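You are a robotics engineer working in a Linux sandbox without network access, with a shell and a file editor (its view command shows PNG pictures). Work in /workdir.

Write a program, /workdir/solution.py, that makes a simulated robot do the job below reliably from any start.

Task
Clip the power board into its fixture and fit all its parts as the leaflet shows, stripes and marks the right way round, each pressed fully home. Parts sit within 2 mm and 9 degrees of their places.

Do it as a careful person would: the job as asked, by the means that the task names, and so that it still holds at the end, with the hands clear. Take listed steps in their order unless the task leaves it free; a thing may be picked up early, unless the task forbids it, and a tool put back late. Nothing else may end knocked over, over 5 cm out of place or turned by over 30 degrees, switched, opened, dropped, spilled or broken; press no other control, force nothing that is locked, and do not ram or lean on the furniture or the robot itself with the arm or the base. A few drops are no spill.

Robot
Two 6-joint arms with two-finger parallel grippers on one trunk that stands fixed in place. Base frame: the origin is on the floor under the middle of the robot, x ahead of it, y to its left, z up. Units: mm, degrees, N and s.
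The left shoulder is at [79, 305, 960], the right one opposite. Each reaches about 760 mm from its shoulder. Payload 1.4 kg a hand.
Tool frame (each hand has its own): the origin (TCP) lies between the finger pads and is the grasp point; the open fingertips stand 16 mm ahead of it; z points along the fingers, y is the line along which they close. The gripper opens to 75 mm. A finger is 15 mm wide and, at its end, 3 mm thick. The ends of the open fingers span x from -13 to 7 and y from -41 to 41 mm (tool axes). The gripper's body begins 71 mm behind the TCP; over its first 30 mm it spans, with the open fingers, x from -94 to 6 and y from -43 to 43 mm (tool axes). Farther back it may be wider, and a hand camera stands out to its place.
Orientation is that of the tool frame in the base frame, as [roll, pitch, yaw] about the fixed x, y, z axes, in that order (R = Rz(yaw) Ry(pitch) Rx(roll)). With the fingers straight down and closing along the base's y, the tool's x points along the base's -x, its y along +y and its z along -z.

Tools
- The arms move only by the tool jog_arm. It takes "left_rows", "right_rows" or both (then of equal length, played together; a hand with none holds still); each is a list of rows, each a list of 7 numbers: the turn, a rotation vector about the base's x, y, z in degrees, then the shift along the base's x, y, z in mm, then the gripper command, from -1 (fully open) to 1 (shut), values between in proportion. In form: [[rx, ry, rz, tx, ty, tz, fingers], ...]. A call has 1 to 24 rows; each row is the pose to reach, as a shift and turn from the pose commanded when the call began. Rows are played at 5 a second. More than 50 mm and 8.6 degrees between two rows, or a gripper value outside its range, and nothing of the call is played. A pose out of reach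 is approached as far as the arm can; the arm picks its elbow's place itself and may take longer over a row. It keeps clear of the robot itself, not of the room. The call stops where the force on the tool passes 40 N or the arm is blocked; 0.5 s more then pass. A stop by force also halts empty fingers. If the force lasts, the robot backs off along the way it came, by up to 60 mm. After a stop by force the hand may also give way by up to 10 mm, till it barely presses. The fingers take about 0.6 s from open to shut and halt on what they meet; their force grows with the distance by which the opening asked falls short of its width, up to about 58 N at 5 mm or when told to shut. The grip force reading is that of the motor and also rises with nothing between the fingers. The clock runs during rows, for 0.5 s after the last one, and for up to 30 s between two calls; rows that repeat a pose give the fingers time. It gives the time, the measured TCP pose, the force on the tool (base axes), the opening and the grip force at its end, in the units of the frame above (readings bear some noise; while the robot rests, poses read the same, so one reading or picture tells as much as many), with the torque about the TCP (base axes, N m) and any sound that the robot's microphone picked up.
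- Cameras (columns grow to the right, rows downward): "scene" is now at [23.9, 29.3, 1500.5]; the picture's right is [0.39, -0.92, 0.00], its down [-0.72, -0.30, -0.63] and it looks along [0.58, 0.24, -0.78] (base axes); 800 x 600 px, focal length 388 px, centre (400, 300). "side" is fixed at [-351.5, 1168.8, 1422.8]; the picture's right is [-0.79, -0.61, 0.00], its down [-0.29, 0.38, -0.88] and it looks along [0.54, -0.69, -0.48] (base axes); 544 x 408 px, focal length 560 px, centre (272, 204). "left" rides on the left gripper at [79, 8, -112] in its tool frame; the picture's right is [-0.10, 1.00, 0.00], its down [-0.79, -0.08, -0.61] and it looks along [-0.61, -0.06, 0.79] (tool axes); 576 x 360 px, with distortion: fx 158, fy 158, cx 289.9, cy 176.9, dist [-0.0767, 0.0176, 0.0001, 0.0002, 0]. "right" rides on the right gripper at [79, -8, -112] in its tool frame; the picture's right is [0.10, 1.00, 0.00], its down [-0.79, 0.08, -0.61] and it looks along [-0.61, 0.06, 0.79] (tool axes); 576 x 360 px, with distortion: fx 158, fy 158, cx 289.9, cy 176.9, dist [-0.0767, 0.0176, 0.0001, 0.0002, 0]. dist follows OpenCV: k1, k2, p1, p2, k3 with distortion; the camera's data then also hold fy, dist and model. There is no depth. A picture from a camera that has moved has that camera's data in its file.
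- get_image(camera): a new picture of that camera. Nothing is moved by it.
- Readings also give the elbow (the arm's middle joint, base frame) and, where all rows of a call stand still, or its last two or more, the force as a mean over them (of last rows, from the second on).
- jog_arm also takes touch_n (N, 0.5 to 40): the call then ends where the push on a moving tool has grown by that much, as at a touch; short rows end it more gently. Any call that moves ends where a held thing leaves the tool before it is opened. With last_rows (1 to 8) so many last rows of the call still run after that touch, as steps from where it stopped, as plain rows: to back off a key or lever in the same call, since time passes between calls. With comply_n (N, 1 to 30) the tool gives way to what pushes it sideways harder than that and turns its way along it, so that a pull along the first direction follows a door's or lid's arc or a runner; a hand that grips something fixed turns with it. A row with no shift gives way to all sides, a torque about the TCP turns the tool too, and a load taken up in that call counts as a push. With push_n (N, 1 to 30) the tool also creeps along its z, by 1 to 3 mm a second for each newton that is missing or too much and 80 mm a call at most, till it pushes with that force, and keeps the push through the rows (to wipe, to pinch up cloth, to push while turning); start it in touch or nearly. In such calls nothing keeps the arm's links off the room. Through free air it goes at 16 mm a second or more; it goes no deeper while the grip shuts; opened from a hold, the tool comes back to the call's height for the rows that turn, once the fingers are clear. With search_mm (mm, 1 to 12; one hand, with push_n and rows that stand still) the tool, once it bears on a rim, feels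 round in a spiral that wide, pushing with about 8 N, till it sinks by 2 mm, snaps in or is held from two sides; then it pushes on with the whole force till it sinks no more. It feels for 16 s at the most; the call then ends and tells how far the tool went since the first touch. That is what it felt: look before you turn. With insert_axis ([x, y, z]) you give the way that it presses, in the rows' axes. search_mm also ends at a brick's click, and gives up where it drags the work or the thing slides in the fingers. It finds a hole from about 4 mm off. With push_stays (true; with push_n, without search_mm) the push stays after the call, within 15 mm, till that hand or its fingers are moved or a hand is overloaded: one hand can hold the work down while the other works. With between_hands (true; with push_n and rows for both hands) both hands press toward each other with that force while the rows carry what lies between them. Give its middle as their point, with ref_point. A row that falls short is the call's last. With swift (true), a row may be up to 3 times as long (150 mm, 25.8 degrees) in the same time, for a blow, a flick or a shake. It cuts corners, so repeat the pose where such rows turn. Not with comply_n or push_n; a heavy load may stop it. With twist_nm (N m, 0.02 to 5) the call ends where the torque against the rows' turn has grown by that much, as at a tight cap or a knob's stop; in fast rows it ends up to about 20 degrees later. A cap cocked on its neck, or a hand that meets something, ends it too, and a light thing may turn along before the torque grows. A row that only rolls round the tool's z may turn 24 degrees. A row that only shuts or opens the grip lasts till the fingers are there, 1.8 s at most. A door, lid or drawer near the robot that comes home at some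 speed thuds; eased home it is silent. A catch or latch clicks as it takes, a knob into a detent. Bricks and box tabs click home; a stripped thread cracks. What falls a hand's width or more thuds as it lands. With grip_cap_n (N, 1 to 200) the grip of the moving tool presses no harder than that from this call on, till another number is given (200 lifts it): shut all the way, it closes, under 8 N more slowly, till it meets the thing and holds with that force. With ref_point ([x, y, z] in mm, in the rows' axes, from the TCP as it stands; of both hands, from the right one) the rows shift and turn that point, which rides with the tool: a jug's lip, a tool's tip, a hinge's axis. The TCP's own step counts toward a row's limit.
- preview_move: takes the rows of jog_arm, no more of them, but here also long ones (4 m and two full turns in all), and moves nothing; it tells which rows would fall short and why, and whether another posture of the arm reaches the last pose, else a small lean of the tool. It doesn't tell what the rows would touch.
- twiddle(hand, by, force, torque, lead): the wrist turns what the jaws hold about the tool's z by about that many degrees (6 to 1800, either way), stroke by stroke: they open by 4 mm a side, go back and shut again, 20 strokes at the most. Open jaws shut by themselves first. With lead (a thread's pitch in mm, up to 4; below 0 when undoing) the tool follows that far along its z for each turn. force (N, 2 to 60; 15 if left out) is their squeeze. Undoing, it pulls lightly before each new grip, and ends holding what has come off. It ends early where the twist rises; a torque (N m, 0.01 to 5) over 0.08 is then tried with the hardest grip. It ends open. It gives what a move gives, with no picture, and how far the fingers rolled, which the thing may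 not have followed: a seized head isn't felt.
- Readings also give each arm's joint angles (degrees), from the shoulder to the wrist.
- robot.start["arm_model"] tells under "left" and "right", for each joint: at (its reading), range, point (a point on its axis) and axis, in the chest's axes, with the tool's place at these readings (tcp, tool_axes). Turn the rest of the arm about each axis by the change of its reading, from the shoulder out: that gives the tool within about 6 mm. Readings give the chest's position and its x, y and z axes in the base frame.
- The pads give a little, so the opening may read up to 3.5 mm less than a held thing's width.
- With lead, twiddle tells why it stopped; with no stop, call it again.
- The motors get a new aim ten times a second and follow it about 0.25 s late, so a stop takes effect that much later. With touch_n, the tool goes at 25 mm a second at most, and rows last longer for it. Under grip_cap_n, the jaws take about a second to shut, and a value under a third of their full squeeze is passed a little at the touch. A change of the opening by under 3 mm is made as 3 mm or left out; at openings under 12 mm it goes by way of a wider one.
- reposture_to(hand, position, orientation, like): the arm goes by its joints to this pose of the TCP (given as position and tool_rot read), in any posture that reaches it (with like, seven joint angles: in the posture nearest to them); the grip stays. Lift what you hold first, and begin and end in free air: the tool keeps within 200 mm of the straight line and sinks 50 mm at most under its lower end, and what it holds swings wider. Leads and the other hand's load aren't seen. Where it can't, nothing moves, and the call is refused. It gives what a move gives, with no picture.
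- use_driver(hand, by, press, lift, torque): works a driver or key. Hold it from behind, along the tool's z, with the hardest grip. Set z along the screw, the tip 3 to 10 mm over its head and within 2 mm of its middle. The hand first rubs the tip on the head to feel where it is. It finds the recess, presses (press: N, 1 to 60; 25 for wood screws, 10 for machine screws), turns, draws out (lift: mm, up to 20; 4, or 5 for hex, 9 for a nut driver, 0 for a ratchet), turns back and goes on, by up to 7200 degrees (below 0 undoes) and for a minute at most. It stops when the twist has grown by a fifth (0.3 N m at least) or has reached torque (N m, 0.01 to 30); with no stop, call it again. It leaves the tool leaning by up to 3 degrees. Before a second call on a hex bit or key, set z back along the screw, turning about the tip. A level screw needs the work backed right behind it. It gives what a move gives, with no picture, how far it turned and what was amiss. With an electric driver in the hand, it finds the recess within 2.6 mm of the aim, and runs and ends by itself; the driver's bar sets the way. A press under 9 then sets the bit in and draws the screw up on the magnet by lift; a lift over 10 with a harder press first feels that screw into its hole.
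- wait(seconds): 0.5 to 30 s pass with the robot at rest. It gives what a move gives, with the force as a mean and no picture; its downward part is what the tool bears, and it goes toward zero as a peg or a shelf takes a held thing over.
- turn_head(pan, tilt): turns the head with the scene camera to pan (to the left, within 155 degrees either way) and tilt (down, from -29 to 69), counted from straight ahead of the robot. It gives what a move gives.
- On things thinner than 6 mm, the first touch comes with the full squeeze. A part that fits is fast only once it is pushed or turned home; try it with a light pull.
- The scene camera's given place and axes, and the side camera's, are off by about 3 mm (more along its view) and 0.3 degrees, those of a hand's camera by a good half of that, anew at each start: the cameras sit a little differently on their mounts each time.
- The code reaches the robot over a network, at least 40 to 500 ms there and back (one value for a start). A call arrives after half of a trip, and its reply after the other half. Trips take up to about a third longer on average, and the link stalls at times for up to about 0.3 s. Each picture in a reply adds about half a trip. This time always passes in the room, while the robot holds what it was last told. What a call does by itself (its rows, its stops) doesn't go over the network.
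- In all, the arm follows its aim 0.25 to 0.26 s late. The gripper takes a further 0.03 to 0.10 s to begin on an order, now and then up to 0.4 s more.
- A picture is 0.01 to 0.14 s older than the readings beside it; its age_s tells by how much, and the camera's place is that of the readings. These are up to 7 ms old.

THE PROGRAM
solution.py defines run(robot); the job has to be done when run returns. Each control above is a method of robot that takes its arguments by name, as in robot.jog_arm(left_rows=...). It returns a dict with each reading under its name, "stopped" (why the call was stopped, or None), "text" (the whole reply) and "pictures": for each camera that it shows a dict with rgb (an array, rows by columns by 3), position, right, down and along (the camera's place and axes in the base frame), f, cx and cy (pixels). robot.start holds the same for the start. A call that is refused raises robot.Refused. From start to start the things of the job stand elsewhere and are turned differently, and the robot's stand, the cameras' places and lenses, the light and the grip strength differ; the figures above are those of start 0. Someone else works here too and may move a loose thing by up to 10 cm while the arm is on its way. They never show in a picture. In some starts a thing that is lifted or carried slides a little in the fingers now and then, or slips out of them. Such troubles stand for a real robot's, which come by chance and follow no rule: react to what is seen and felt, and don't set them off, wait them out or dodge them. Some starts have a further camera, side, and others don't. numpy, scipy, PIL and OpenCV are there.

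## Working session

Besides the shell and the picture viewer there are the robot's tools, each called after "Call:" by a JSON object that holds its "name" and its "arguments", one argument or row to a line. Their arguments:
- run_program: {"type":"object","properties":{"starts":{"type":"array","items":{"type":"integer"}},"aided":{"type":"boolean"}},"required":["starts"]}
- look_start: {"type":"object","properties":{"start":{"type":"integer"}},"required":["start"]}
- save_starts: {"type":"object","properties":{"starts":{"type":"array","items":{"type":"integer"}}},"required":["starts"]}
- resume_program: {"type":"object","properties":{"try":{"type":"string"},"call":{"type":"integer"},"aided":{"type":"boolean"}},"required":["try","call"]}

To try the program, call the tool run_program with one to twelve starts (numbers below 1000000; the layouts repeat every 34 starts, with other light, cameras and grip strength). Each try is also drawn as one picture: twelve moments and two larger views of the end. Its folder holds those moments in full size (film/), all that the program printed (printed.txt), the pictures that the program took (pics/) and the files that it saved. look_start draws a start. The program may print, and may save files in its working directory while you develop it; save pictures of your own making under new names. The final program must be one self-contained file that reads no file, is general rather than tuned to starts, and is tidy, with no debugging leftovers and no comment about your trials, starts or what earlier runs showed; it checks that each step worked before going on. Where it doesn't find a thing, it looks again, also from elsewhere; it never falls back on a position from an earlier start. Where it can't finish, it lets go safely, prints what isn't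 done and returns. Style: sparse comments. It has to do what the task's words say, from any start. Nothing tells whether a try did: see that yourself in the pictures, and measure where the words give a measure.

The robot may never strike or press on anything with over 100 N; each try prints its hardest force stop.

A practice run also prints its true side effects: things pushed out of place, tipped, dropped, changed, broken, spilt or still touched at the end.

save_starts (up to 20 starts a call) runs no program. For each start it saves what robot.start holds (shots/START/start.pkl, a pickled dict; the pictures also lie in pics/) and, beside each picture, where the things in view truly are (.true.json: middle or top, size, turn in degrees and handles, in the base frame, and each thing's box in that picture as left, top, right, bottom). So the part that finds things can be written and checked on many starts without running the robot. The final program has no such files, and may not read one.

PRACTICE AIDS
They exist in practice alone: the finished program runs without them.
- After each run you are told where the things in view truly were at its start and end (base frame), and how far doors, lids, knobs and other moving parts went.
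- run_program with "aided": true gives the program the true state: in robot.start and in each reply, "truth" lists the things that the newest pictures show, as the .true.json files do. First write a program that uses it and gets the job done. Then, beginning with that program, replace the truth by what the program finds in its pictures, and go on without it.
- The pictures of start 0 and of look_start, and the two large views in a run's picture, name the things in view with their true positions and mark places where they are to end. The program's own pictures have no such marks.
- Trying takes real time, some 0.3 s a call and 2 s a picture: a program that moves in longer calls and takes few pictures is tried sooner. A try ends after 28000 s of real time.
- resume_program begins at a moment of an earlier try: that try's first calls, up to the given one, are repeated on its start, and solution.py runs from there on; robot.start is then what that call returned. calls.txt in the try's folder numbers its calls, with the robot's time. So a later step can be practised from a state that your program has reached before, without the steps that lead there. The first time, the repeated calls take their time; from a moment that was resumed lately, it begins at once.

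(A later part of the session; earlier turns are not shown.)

View /workdir/v/a.png

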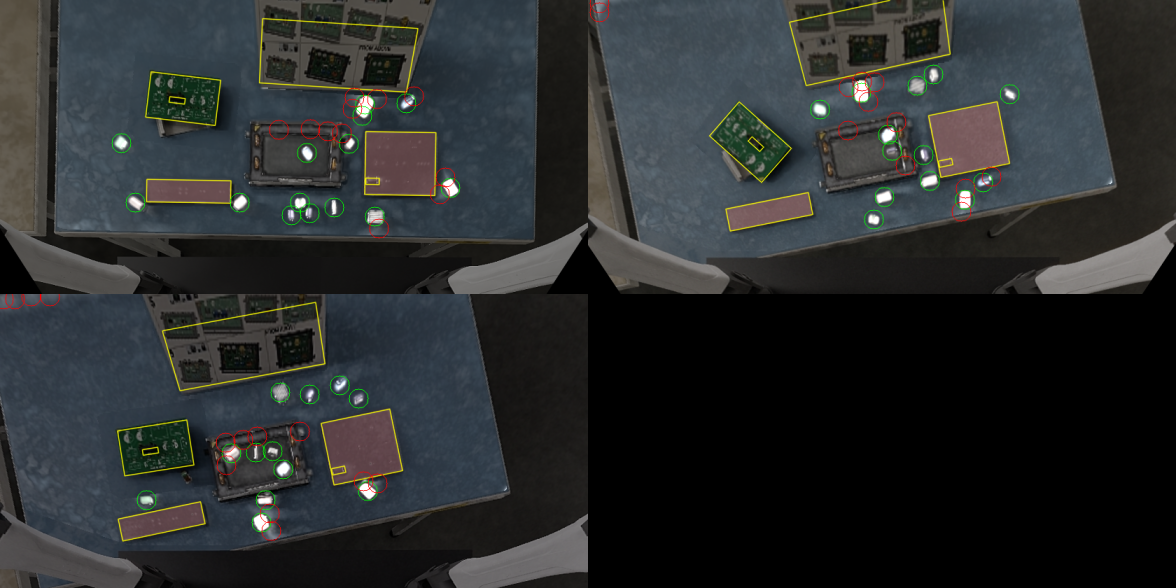

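```bash
cd /workdir; wc -l src/*.py exp.py
```

```text
   188 src/a_geometry.py
   410 src/b_models.py
   358 src/c_vision.py
   244 src/d_robot.py
   123 src/e_grasps.py
   250 src/f_cell.py
   229 src/g_find.py
   107 src/h_plan.py
   195 src/i_work.py
   186 src/j_job.py
    84 exp.py
  2374 total
```

```bash
cd /workdir; cat src/a_geometry.py src/b_models.py
```

```text
"""Clips the power board into its fixture and fits its parts as the leaflet shows."""
import itertools
import math
from dataclasses import dataclass, field
from functools import cached_property, lru_cache, partial

import cv2
import numpy as np
from scipy.linalg import block_diag
from scipy.spatial import ConvexHull
from scipy.spatial.transform import Rotation

cv2.setNumThreads(1)

TABLE = 740.0
SIDE = {"left": 1, "right": -1}
OTHER = {"left": "right", "right": "left"}
UP = np.array([0.0, 0.0, 1.0])
rad, deg, norm = np.radians, np.degrees, np.linalg.norm


# ---------------------------------------------------------------- geometry

def about(axis, a):
    R, i, j = np.zeros(np.shape(a) + (3, 3)), (axis + 1) % 3, (axis + 2) % 3
    R[..., axis, axis], R[..., i, i], R[..., j, i] = 1, np.cos(a), np.sin(a)
    R[..., j, j], R[..., i, j] = R[..., i, i], -R[..., j, i]
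    return R


rx, ry, rz = (partial(about, axis) for axis in range(3))


def pose(R=None, p=(0, 0, 0)):
    T = np.zeros(np.broadcast_shapes(np.shape(R)[:-2], np.shape(p)[:-1]) + (4, 4))
    T[..., :3, :3], T[..., :3, 3], T[..., 3, 3] = np.eye(3) if R is None else R, p, 1
    return T


def inv(T):
    R = np.swapaxes(T[..., :3, :3], -1, -2)
    return pose(R, -(R @ T[..., :3, 3:])[..., 0])


def apply(T, P):
    """Points under one pose, or under each of many."""
    P = np.asarray(P, float)
    return P @ np.swapaxes(T[..., :3, :3], -1, -2) + (T[..., None, :3, 3] if T.ndim > 2 and P.ndim > 1 else T[..., :3, 3])


def shifted(T, d):
    return pose(T[..., :3, :3], T[..., :3, 3] + d)


def turned(T, R, centre):
    """A pose turned about a point."""
    return pose(R, centre - R @ centre) @ T


def rotvec(R):
    return cv2.Rodrigues(np.ascontiguousarray(R, float))[0].ravel()


def rotation(v):
    return cv2.Rodrigues(np.ascontiguousarray(v, float))[0]


def twist(v):
    return pose(rotation(v[3:]), v[:3])


def untwist(T):
    return np.r_[T[:3, 3], Rotation.from_matrix(T[:3, :3]).as_rotvec()]


def skew(p):
    return np.array([[0, -p[2], p[1]], [p[2], 0, -p[0]], [-p[1], p[0], 0]])


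def adjoint(T):
    R = T[:3, :3]
    return np.block([[R, skew(T[:3, 3]) @ R], [np.zeros((3, 3)), R]])


def carried(cov, frame):
    return adjoint(frame) @ cov @ adjoint(frame).T


def spread(shift, turn, frame=np.eye(4)):
    """Covariance of a pose, from deviations (mm, degrees) in a frame that is given in the pose's own."""
    return carried(np.diag(np.r_[np.broadcast_to(shift, 3), rad(np.broadcast_to(turn, 3))] ** 2), frame)


def unit(v):
    return np.asarray(v, float) / np.maximum(norm(v, axis=-1, keepdims=True), 1e-9)


def angle(A, B):
    return deg(np.arccos(np.clip(((A[..., :3, :3] * B[..., :3, :3]).sum((-1, -2)) - 1) / 2, -1, 1)))


def heading(T):
    return math.atan2(T[1, 0], T[0, 0])


def aim(yaw, lean, roll=0.0):
    """Tool orientation: its camera looks toward yaw, and the fingers lean that way from straight down."""
    return rz(rad(yaw)) @ rx(rad(roll)) @ ry(rad(180 - lean))


# ---------------------------------------------------------------- arm

LIMITS = rad([[-148, 173], [-88, 118], [28, 175], [-88, 88], [-88, 88], [-118, 118]])
UPPER, FORE, BEND = 264.0, math.hypot(245, 60), math.atan2(60, 245)
FLANGE = np.array([44, 0, 166.3])
LINK_MASSES = 1.2, 1.0, 0.45, 0.4, 0.6
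LINK_CENTRES = (0, 0, 132), (-50, 0, 120), (0, 0, 55), (0, 0, 35), (-40, 0, -85)
GIVE = rad([0, 0.06, 0.03, 0.4, 0.3, 0.3])
BACKLASH = rad([0.19, 0.06, 0.02, 0.02, 0.05, 0.07])
FRICTION = rad([0.24, 0.84, 0.33, 0.25, 0.33, 0.3])
STIFFNESS = np.array([80.0, 80, 80, 10, 10, 10])


def links(hand, q):
    """Frames at the shoulder, the elbow, the wrist's two joints and the TCP."""
    s, q = SIDE[hand], np.moveaxis(q, -1, 0)
    R = rz(-s * q[0])
    shoulder = pose(R @ ry(q[1]), [60, s * 300, 960] + R @ [20, 0, 0])
    elbow = shoulder @ pose(ry(q[2]), [0, 0, UPPER])
    wrist = elbow @ pose(ry(q[3]), [-60, 0, 245])
    swivel = wrist @ pose(rx(-s * q[4]), [0, 0, 74])
    R = rz(-s * q[5])
    return shoulder, elbow, wrist, swivel, swivel @ pose(R, R @ FLANGE)


def forward(hand, q):
    return links(hand, q)[-1]


def inverse(hand, T):
    """Joint angles for tool poses; out of reach, the elbow comes out beyond its limit."""
    s, R = SIDE[hand], T[..., :3, :3]
    x, y, z = np.moveaxis(T[..., :3, 3] - R @ FLANGE - (60, s * 300, 960), -1, 0)
    turn = np.arctan2(y, x)
    M = rz(-turn) @ R
    pitch = np.arctan2(M[..., 0, 2], M[..., 2, 2]) % (2 * math.pi)
    r, z = np.hypot(x, y) - 20 - 74 * np.sin(pitch), z - 74 * np.cos(pitch)
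    c = np.clip((r * r + z * z - UPPER ** 2 - FORE ** 2) / (2 * UPPER * FORE), -1, 1)
    bend = np.arccos(c)
    lift = np.arctan2(r, z) - np.arctan2(FORE * np.sin(bend), UPPER + FORE * c)
    return np.stack([-s * turn, lift, bend + BEND, pitch - lift - bend - BEND,
                     s * np.arcsin(np.clip(M[..., 1, 2], -1, 1)), -s * np.arctan2(M[..., 1, 0], M[..., 1, 1])], -1)


def slack(q):
    """Degrees to the nearest joint limit."""
    return deg(np.minimum(q - LIMITS[:, 0], LIMITS[:, 1] - q).min(-1))


def limbs(hand, q):
    """Middles of balls, about 50 mm in radius, that fill an arm from its upper half on; the last two are the hand."""
    frames = links(hand, q)
    spots = ([(0, 0, 110), (0, 0, 190)], [(0, 0, 0), (-55, 0, 60), (-60, 0, 120), (-60, 0, 180)], [(0, 0, 0)], [(0, 0, 0)],
             [(-44, 0, -90), (0, 0, -10)])
    return np.concatenate([apply(T, P) for T, P in zip(frames, spots)], -2)


def axes(hand, frames):
    """Direction of each joint's axis, and a point on it."""
    s, (shoulder, elbow, wrist, swivel, tool) = SIDE[hand], frames
    ways = [(0, 0, -s), shoulder[:3, 1], elbow[:3, 1], wrist[:3, 1], -s * swivel[:3, 0], -s * tool[:3, 2]]
    return np.array(ways), np.array([(60, s * 300, 960)] + [T[:3, 3] for T in (shoulder, elbow, wrist, swivel, swivel)])


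def sag(hand, q):
    """How far the arm's weight bends each joint beyond its reading."""
    frames = links(hand, q)
    ways, points = axes(hand, frames)
    centres = np.array([apply(T, c) for T, c in zip(frames, LINK_CENTRES)])
    moments = np.cross(centres - points[:, None], -9.81e-3 * UP) * (np.arange(1, 6) >= np.arange(6)[:, None])[..., None]
    return GIVE * np.einsum("jk,jlk,l->j", ways, moments, LINK_MASSES)


def mount(hand):
    """The hand camera in the tool frame."""
    s = SIDE[hand]
    along, right = unit([-0.6088, -0.0598 * s, 0.791]), unit([-0.0598 * s, 0.6088, 0])
    return pose(np.stack([right, np.cross(along, right), along], 1), [78.6, 7.4 * s, -112])


# ---------------------------------------------------------------- shapes of the things

# Typical colour of a face that looks up, and how far a face may depart from it.
PAINTS = {
    "white": ((190, 186, 180), 25), "black": ((34, 33, 35), 20), "metal": ((125, 125, 127), 70),
    "purple": ((62, 38, 118), 15), "brown": ((80, 46, 38), 15), "blue": ((40, 100, 175), 15),
    "green": ((50, 135, 68), 15), "orange": ((165, 80, 35), 15), "yellow": ((190, 165, 45), 15),
    "copper": ((125, 78, 45), 25), "core": ((45, 120, 72), 20), "alloy": ((130, 130, 133), 40),
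    "resist": ((26, 82, 45), 25), "ink": ((170, 112, 142), 25), "brass": ((110, 90, 35), 30),
    "amber": ((200, 135, 50), 20), "frame": ((52, 50, 56), 30), "floor": ((85, 86, 86), 30),
    "rail": ((135, 135, 133), 50), "pink": ((175, 115, 130), 20), "lid": ((125, 128, 135), 40),
    "finger": ((42, 41, 42), 25), "shade": ((55, 55, 56), 40),
}
PAINT = {name: k for k, name in enumerate(PAINTS)}
COLOURS = np.array([c for c, _ in PAINTS.values()], np.float32)
LEEWAY = np.array([d for _, d in PAINTS.values()], np.float32)
CORNERS = np.array(list(itertools.product((-1, 1), repeat=3)), float)


class Solid:
    """A box, or a cylinder along one of its axes."""

    planes = np.zeros((0, 4))

    def __init__(self, paint, x, y, z, axis=None):
        span = np.array([(-s, s) if np.isscalar(s) else s for s in (x, y, z)], float)
        self.paint, self.axis = PAINT[paint], axis
        self.centre, self.half = span.mean(1), np.abs(span[:, 1] - span[:, 0]) / 2
        self.corners = self.centre + CORNERS * self.half

    def outline(self):
        """Points whose hull is the solid."""
        if self.axis is None:
            return self.corners
        ring = [(math.cos(a), math.sin(a), end) for a in rad(np.arange(0, 360, 15)) for end in (-1, 1)]
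        return self.centre + np.roll(ring, self.axis + 1, 1) * self.half

    def distance(self, P):
        d = np.abs(P - self.centre) - self.half
        if self.axis is not None:
            a, b = (self.axis + 1) % 3, (self.axis + 2) % 3
            d = np.stack([d[..., self.axis], np.hypot(P[..., a] - self.centre[a], P[..., b] - self.centre[b]) - self.half[a]], -1)
        return norm(np.maximum(d, 0), axis=-1) + np.minimum(d.max(-1), 0)


class Wedge(Solid):
    """The hull of some points."""

    def __init__(self, paint, points):
        points = np.array(points, float)
        super().__init__(paint, *zip(points.min(0), points.max(0)))
        self.corners = points
        self.planes = np.unique(ConvexHull(points).equations.round(5), axis=0)

    def distance(self, P):
        return (P @ self.planes[:, :3].T + self.planes[:, 3]).max(-1)


def near(c, r):
    return c - r, c + r


def post(paint, x, y, r, z):
    return Solid(paint, near(x, r), near(y, r), z, 2)


class Model:
    """Solids in a thing's own frame; marks(points, normals, paints) recolours spots on them."""

    def __init__(self, solids, marks=None, ink=None):
        self.solids, self.marks, self.ink = solids, marks, ink
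        corners = np.concatenate([s.corners for s in solids])
        self.box = Solid("black", *zip(corners.min(0), corners.max(0)))

    def distance(self, P):
        return np.min([s.distance(P) for s in self.solids], 0)

    @cached_property
    def hull(self):
        points = np.concatenate([s.outline() for s in self.solids])
        return points[ConvexHull(points).vertices]

    @cached_property
    def middle(self):
        return np.average([s.centre for s in self.solids], 0, [s.half.prod() for s in self.solids])

    def resting(self, down):
        """The pose on a level with one side down and the middle over the origin."""
        R = rx(math.pi) if down[2] > 0.999 else rotation(unit(np.cross(down, -UP)) * math.acos(-down[2]))
        return pose(R, [*-(R @ self.middle)[:2], -(self.hull @ R[2]).min()])


def mark(paints, where, paint):
    paints[where] = PAINT[paint]


PIN = 5.0


def pins(places):
    return [post("metal", x, y, 0.55, (-PIN + 0.3, 0)) for x, y in places]


def capacitor(paint, r, height, pitch):
    def marks(P, N, paints):
        top = N[:, 2] > 0.9
        mark(paints, top & (np.hypot(P[:, 0], P[:, 1]) < r - 1.2), "lid")
        mark(paints, top & (P[:, 0] < -0.45 * r), "white")
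        mark(paints, (P[:, 0] < -0.86 * r) & (np.abs(N[:, 2]) < 0.5), "white")
    return Model([post(paint, 0, 0, r, (0, height))] + pins([(-pitch / 2, 0), (pitch / 2, 0)]), marks)


def terminal(paint, ways):
    xs = 10.0 * (np.arange(ways) - (ways - 1) / 2)

    def marks(P, N, paints):
        off = np.abs(P[:, :1] - xs).min(1)
        mark(paints, (N[:, 2] > 0.9) & (np.hypot(off, P[:, 1]) < 3.2) & (P[:, 2] < 18.2), "black")
        mark(paints, (N[:, 1] < -0.9) & (off < 2.8) & (np.abs(P[:, 2] - 6.5) < 3.2), "black")
    screws = [post("metal", x, 0, 2.2, (17, 18.6)) for x in xs]
    return Model([Solid(paint, 5 * ways, 7, (0, 18))] + screws + pins([(x, 0) for x in xs]), marks)


def header():
    def marks(P, N, paints):
        mark(paints, (N[:, 2] > 0.9) & (np.abs(P[:, 0]) < 4.4) & (np.abs(P[:, 1]) < 10.4), "black")
    return Model([Solid("white", 6, 12, (0, 15)), Solid("white", (6, 8), 4, (7, 14))] + pins([(0, -6), (0, 6)]), marks)


def relay():
    def marks(P, N, paints):
        top = (N[:, 2] > 0.9) & (np.abs(P[:, 1]) < 5.7)
        mark(paints, top & (np.abs(P[:, 0] + 11.5) < 2), "white")
        mark(paints, top & (np.abs(P[:, 0] - 2.5) < 8.5) & (np.abs(P[:, 1]) < 1.6) & (P[:, 0] % 1 < 0.45), "white")
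    return Model([Solid("blue", 14.5, 6.5, (0, 20.5))] + pins([(-10, -3.75), (-10, 3.75), (10, 0)]), marks)


def choke():
    def marks(P, N, paints):
        ring = paints == PAINT["copper"]
        r = np.hypot(P[:, 0], P[:, 2] - 15)
        mark(paints, ring & (np.abs(P[:, 0]) < 0.36 * r), "core")
        mark(paints, ring & (r < 4), "black")
    return Model([Solid("white", 13, 9, (0, 2.5)), Solid("copper", 12.5, 7, near(15, 12.5), 1),
                  Solid("white", 0.7, 7.8, (2.5, 28))] + pins(itertools.product((-9, 9), (-6, 6))), marks)


def transformer():
    def marks(P, N, paints):
        top = (N[:, 2] > 0.9) & (P[:, 2] > 32)
        mark(paints, top & (np.abs(P[:, 0]) < 17) & (np.abs(P[:, 1]) < 4.5), "yellow")
        mark(paints, top & (np.hypot(P[:, 0] + 17.5, P[:, 1] + 3) < 2.4), "white")
        mark(paints, (N[:, 1] < -0.9) & (np.abs(P[:, 0]) < 9) & (np.abs(P[:, 2] - 16) < 4.5), "white")
    z = (5, 27)
    coil = [Solid("yellow", 15, 11, z), Solid("yellow", 9, 17, z)]
    coil += [post("yellow", x, y, 6, z) for x in (-9, 9) for y in (-11, 11)]
    legs = pins([(-12, -13), (12, -13), (-12, 13), (0, 13), (12, 13)])
    return Model([Solid("black", 21, 6, (0, 32.5)), Solid("black", 17, 17.5, (0, 3))] + coil + legs, marks)


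def regulator():
    def marks(P, N, paints):
        mark(paints, (np.abs(P[:, 0]) < 16.5) & (P[:, 1] > -3.1) & (P[:, 1] < 10) & (np.abs(N[:, 2]) < 0.5), "shade")
    fins = [Solid("alloy", near(x, 0.8), (-4, 11.5), (0, 39)) for x in np.linspace(-16.2, 16.2, 7)]
    device = [Solid("black", 8, (-11.5, -6.5), (6, 26))]
    legs = pins([(-14, 3.8), (14, 3.8), (-5, -9.4), (0, -9.4), (5, -9.4)])
    return Model([Solid("alloy", 17, (-6.5, -3), (0, 39))] + fins + device + legs, marks)


def fuse():
    def marks(P, N, paints):
        mark(paints, np.abs(P[:, 0]) > 9.5, "metal")
    return Model([Solid("white", 19, 5.1, 5.1, 0)], marks)


INK_STEP = 0.25
HOLDER = np.array([-16.0, -7.0])


def silkscreen():
    """How much white there is on the board, as a picture."""
    k = 4 / INK_STEP
    img = np.zeros((int(130 * k), int(200 * k)), np.uint8)

    def at(x, y):
        return round((x + 100) * k), round((65 - y) * k)

    def disc(x, y, r, value=255, start=0, end=360):
        cv2.ellipse(img, at(x, y), (round(r * k),) * 2, 0, start, end, value, -1)

    def patch(x, y, w, h, value=255):
        cv2.rectangle(img, at(x - w / 2, y - h / 2), at(x + w / 2, y + h / 2), value, -1)

    def text(words, x, y, w, h):
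        sheet = np.zeros((90, 60 * len(words)), np.uint8)
        cv2.putText(sheet, words, (10, 70), cv2.FONT_HERSHEY_SIMPLEX, 2, 255, 8)
        u, v, du, dv = cv2.boundingRect(sheet)
        (a, b), (c, d) = at(x - w / 2, y + h / 2), at(x + w / 2, y - h / 2)
        img[b:d, a:c] = cv2.resize(sheet[v:v + dv, u:u + du], (c - a, d - b), interpolation=cv2.INTER_AREA)

    for slot in SLOTS:
        kind, (x, y) = KINDS[slot.kind], slot.place
        w, h = kind.outline
        if kind.axis == 2:
            disc(x, y, w / 2 + 0.3)
            disc(x, y, w / 2 - 0.3, 0)
            disc(x, y, w / 2, 255, 90 + slot.turn, 270 + slot.turn)
        elif w:
            patch(x, y, w + 0.6, h + 0.6)
            patch(x, y, w - 0.6, h - 0.6, 0)
        if slot.kind == "relay":
            patch(x - w / 2 + 1.4, y, 2.8, h)
        for hole in slot.holes():
            disc(*hole, 2.4, 170)
            disc(*hole, 1.15, 0)
    patch(91, -7, 3.2, 8.2)
    disc(-5, 31, 2.2)
    for x in (-92, 92):
        disc(x, -58, 3.6, 170)
        disc(x, -58, 2.2, 0)
    cv2.fillConvexPoly(img, np.array([at(-97, 62), at(-85, 62), at(-97, 50)]), 235)
    for words, x, y, w in (("C1", -68, 52, 8.6), ("C2", -32, 52, 8.8), ("U2", 70, 52.2, 8.8), ("L1", -66.2, 6.8, 8),
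                           ("C3", 31.8, 5.8, 8.8), ("C4", 56.9, 5.8, 9), ("J3", 82, 9.6, 8.2), ("F1", -16, -19, 8),
                           ("J1", -64.2, -34.2, 7.8), ("K1", -20, -34.6, 8.8), ("K2", 19, -34.6, 9), ("J2", 64, -34.2, 8),
                           ("PWR-48", -10.9, -60, 22), ("REV B", 12.3, -60, 17.4)):
        text(words, x, y, w, 5 if len(words) == 2 else 4)
    img = cv2.resize(img, None, fx=0.25, fy=0.25, interpolation=cv2.INTER_AREA)
    return cv2.GaussianBlur(img.astype(np.float32) / 255, (0, 0), 0.8)


def board_model():
    x, y = HOLDER
    holder = [Solid("black", near(x, 22), near(y, 8), (0, 7))]
    holder += [Solid("black", near(x + s * 21, 1), near(y, 4), (7, 14)) for s in (-1, 1)]
    holder += [Solid("brass", near(x + s * 14, 3.5), near(y + t * 5.6, 0.6), (7, 19)) for s in (-1, 1) for t in (-1, 1)]
    return Model([Solid("resist", 100, 65, (-1.6, 0))] + holder, ink=silkscreen())


def fixture_model():
    def marks(P, N, paints):
        x, y = P[:, 0], P[:, 1]
        top = (N[:, 2] > 0.9) & (np.abs(P[:, 2]) < 0.1)
        mark(paints, top & (x > -117.8) & (y - 82 > 1.3 * (x + 103.3)), "yellow")
        mark(paints, top & (np.abs(x - 1.5) < 48) & (np.abs(y + 74) < 2.6), "lid")
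        screw = np.hypot(np.abs(np.abs(x) - 80) - 40, np.abs(y) - 86) < 1.6
        mark(paints, screw & (N[:, 2] > 0.9), "black")
    solids = [Solid("floor", 100, 65, (-12, -10.3))]
    for s in (-1, 1):
        solids += [Solid("frame", (s * 100.5, s * 130), 90, (-12, 0)), Solid("frame", 100.5, (s * 65.5, s * 90), (-12, 0)),
                   Solid("frame", (s * 95, s * 100.5), 65.5, (-12, -1.8)), Solid("frame", 95, (s * 60, s * 65.5), (-12, -1.8)),
                   Solid("frame", (s * 86, s * 95), (-60, -52), (-12, -1.8)), post("metal", s * 92, -58, 1.6, (-2, 1.5)),
                   Solid("rail", 130, (s * 82, s * 90), (0, 4))]
        solids += [Solid("floor", (s * 130, s * 146), near(y, 10), (-12, -9)) for y in (-60, 60)]
    return Model(solids, marks)


def clip_model():
    return Model([Solid("amber", (-7.5, 15.3), 4.9, (0.3, 3.4)), Solid("amber", (-6.5, 14.4), 2.1, (3.4, 15.5)),
                  post("metal", 0, 0, 2, (15, 16))])


# Sections of a finger: z, the x of its slanted edge, its inner and its outer face.
FINGER = (16, -5, 0, 2.9), (-8, -26.5, 0.7, 6.8), (-46, -70, 3.2, 22.3), (-52, -94, 3.2, 27), (-66, -94, 3.2, 27)
EDGE = 6.5


def leaflet_model():
    def marks(P, N, paints):
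        mark(paints, (np.abs(np.abs(P[:, 0] - 52) - 80) < 52) & (np.abs(P[:, 2] - 44) < 29), "black")
    return Model([Wedge("white", [(x, y + t, z) for x in (-211, 211) for y, z in ((0, 0), (168, 255)) for t in (0, 6)])], marks)


def wing(pivot, turn):
    """A swing clip on the fixture, from open at 0 degrees to shut at 90."""
    return pose(rz(np.sign(pivot[1]) * rad(90 + np.sign(pivot[0]) * turn)), (*pivot, 0))


@lru_cache(32)
def fingers(gap, pieces=2):
    return Model([Wedge("finger", [(x, s * (gap / 2 + y), z) for z, slant, *faces in FINGER[k:k + 2] for x in (slant, EDGE) for y in faces])
                  for s in (-1, 1) for k in range(pieces)])


@lru_cache(32)
def gripper(hand, gap, camera=True):
    y = 9 * SIDE[hand]
    body = [Solid("finger", (-94, 7), 43, (-92, -65)), post("finger", -44, 0, 29, (-200, -92))]
    stalk = [Solid("finger", (-20, 90), near(y, 10), (-130, -113)), Solid("finger", (73, 103), near(y, 12), (-139, -109))]
    return Model(fingers(gap, 4).solids + body + stalk * camera)


@lru_cache(32)
def bulk(hand, gap):
    """Balls (x, y, z, radius) that fill the gripper; those far from the fingertips are generous."""
    balls = []
    for z in (14.6, 11, 7, 2, -4, -11, -19, -28, -39, -54):
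        slant, inner, outer = (np.interp(-z, [-f[0] for f in FINGER], [f[k] for f in FINGER]) for k in (1, 2, 3))
        r = (outer - inner) / 2
        for x in np.linspace(slant + r, EDGE - r, int((EDGE - slant) / (2.5 + 1.3 * r)) + 1):
            balls += [(x, s * (gap / 2 + inner + r), z, r + max(-0.04 * z, 0)) for s in (-1, 1)]
    balls += [(x, y, -78, 20) for x in (-81, -56, -31, -6) for y in (-30, -10, 10, 30)]
    balls += [(-44, 0, z, 34) for z in (-110, -140, -170)] + [(x, 9 * SIDE[hand], -122, 13) for x in (0, 20, 40, 60)]
    return np.array(balls + [(88, 9 * SIDE[hand], -124, 19)])


class Pinch(Solid):
    """Two opposite faces to grip: those of a box across one axis."""

    def __init__(self, across, x, y, z):
        super().__init__("black", x, y, z)
        self.across = across


@dataclass(eq=False)
class Kind:
    """A sort of part: its outline on the board, its grips, its flattest side, and the axis that it is round about."""
    model: Model
    outline: tuple = (0, 0)
    pinches: tuple = ()
    down: tuple = (0, 0, -1)
    axis: int = None
    marked: bool = True

    @cached_property
    def ends(self):
        box = self.model.box
        return Pinch(2 if self.axis is None else self.axis, *zip(box.centre - box.half, box.centre + box.half))

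    def spins(self, step):
        return [np.eye(4)] if self.axis is None else list(pose(about(self.axis, rad(np.arange(0, 360, step)))))

    @cached_property
    def alike(self):
        """Turns that change nothing."""
        return np.array([np.eye(4)] if self.marked else [pose(rz(a)) @ S for a in (0, math.pi) for S in self.spins(15)])

    @cached_property
    def flips(self):
        """Turns that leave the bulk as it is, but not the marks or the pins."""
        centre = pose(None, self.model.middle)
        halves = [np.eye(4)] + [pose(about(k, math.pi)) for k in (range(3) if self.axis is None else (0,))]
        turns = [centre @ H @ S @ inv(centre) for H in halves for S in self.spins(30)]
        return [T for T in turns if angle(T, self.alike).min() > 1]

    @cached_property
    def rests(self):
        """The ways in which the part can lie on a level, the likeliest first."""
        downs = []
        for down in [S[:3, :3] @ self.down for S in self.spins(45)] + [*np.eye(3), *-np.eye(3)]:
            if all((self.alike[:, :3, :3] @ other @ down).max() < 0.9 for other in downs):
                downs.append(down)
        return [self.model.resting(down) for down in downs]

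    @cached_property
    def steady(self):
        """The rests on which it doesn't topple."""
        ways = rz(rad(np.arange(0, 360, 10)))[:, :, 0]
        feet = [P[P[:, 2] < 0.6] for P in (apply(T, self.model.hull) for T in self.rests)]
        return [T for T, P in zip(self.rests, feet) if (P @ ways.T).max(0).min() > 1.5]


@dataclass
class Slot:
    kind: str
    place: tuple
    turn: int = 0

    @property
    def seat(self):
        return pose(rz(rad(self.turn)), (*self.place, 13 * (self.kind == "fuse")))

    def holes(self):
        legs = [s.centre for s in KINDS[self.kind].model.solids if s.centre[2] < -1]
        return [(rz(rad(self.turn)) @ c)[:2] + self.place for c in legs]


KINDS = {
    "header": Kind(header(), (14, 25.6), (Pinch(1, 6, 12, (0, 15)), Pinch(0, (-6, 8), 4, (7, 14))), (0.94, 0, -0.342)),
    "fuse": Kind(fuse(), (0, 0), (Pinch(1, 17, 5.1, 1.5),), axis=0, marked=False),
    "choke": Kind(choke(), (27.8, 19.6), (Pinch(1, 10, 7.5, (6, 26)), Pinch(0, 12.5, 7, (12, 18))), marked=False),
    "small capacitor": Kind(capacitor("purple", 8, 25, 7.5), (18, 18), (Pinch(1, 1.5, 8, (0, 25)),), (-1, 0, 0), 2),
    "relay": Kind(relay(), (31, 14.8), (Pinch(1, 14.5, 6.5, (0, 20.5)), Pinch(0, 14.5, 6.5, (0, 20.5)))),
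    "four-way terminal": Kind(terminal("orange", 4), (41.8, 15.6), (Pinch(1, 20, 7, (0, 18)), Pinch(0, 20, 7, (0, 18))), (0, -1, 0)),
    "three-way terminal": Kind(terminal("green", 3), (32, 15.6), (Pinch(1, 15, 7, (0, 18)), Pinch(0, 15, 7, (0, 18))), (0, -1, 0)),
    "transformer": Kind(transformer(), (43.6, 36.8), (Pinch(1, 9, 17, (5, 27)), Pinch(0, 21, 6, (0, 32.5)))),
    "regulator": Kind(regulator(), (35.8, 26), (Pinch(0, 17, (-6.5, 11.5), (0, 39)), Pinch(1, 8, 11.5, (6, 26))), (0, -1, 0)),
    "large capacitor": Kind(capacitor("brown", 12.5, 40.5, 10), (26.8, 26.8), (Pinch(1, 1.5, 12.5, (0, 40.5)),), (-1, 0, 0), 2),
}
SLOTS = [
    Slot("header", (82, -7)), Slot("fuse", tuple(HOLDER)),
    Slot("choke", (-66, -7)), Slot("small capacitor", (32, -7)), Slot("small capacitor", (57, -7), 180),
    Slot("relay", (-20, -46)), Slot("relay", (19, -46)),
    Slot("four-way terminal", (64, -46)), Slot("three-way terminal", (-64, -46)),
    Slot("transformer", (20, 35)),
    Slot("regulator", (70, 35)), Slot("large capacitor", (-32, 35)), Slot("large capacitor", (-68, 35)),
]
BOARD = Kind(board_model(), (0, 0), tuple(Pinch(axis, near(HOLDER[0], 22), near(HOLDER[1], 8), (0, 7)) for axis in (0, 1)))
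LUMP = Kind(Model([post("black", 0, 0, 20, (0, 32))]))
PIVOTS = list(itertools.product((-109, 109), (-28, 28)))
FIXTURE, CLIP = fixture_model(), clip_model()
OPEN_FIXTURE = Model(FIXTURE.solids + [Solid("amber", near(x, s.half[1]), y + np.sign(y) * np.array(near(s.centre[0], s.half[0])),
                                             near(s.centre[2], s.half[2])) for x, y in PIVOTS for s in CLIP.solids[:2]], FIXTURE.marks)
LEAFLET = leaflet_model()
PLATES = (Model([Solid("pink", 100, 90, (0, 9)), Solid("pink", (-98, -60), (-61, -43), (9, 18))]), Model([Solid("pink", 120, 32, (0, 9))]))
REST = Model([Solid("white", 75, 45, (0, 3))] + [Solid("white", (s * 63, s * 75), 45, (0, 22)) for s in (-1, 1)])
SEAT = pose(None, (0, 0, 0.9))
PLINTH = Model([Solid("black", (-75, 160), 414, (878, 895)), post("black", 0, 0, 110, (0, 880)), post("black", -46, 0, 45, (890, 1450))]
               + [post("black", 60, y, 55, (890, 1000)) for y in (-300, 300)])
```

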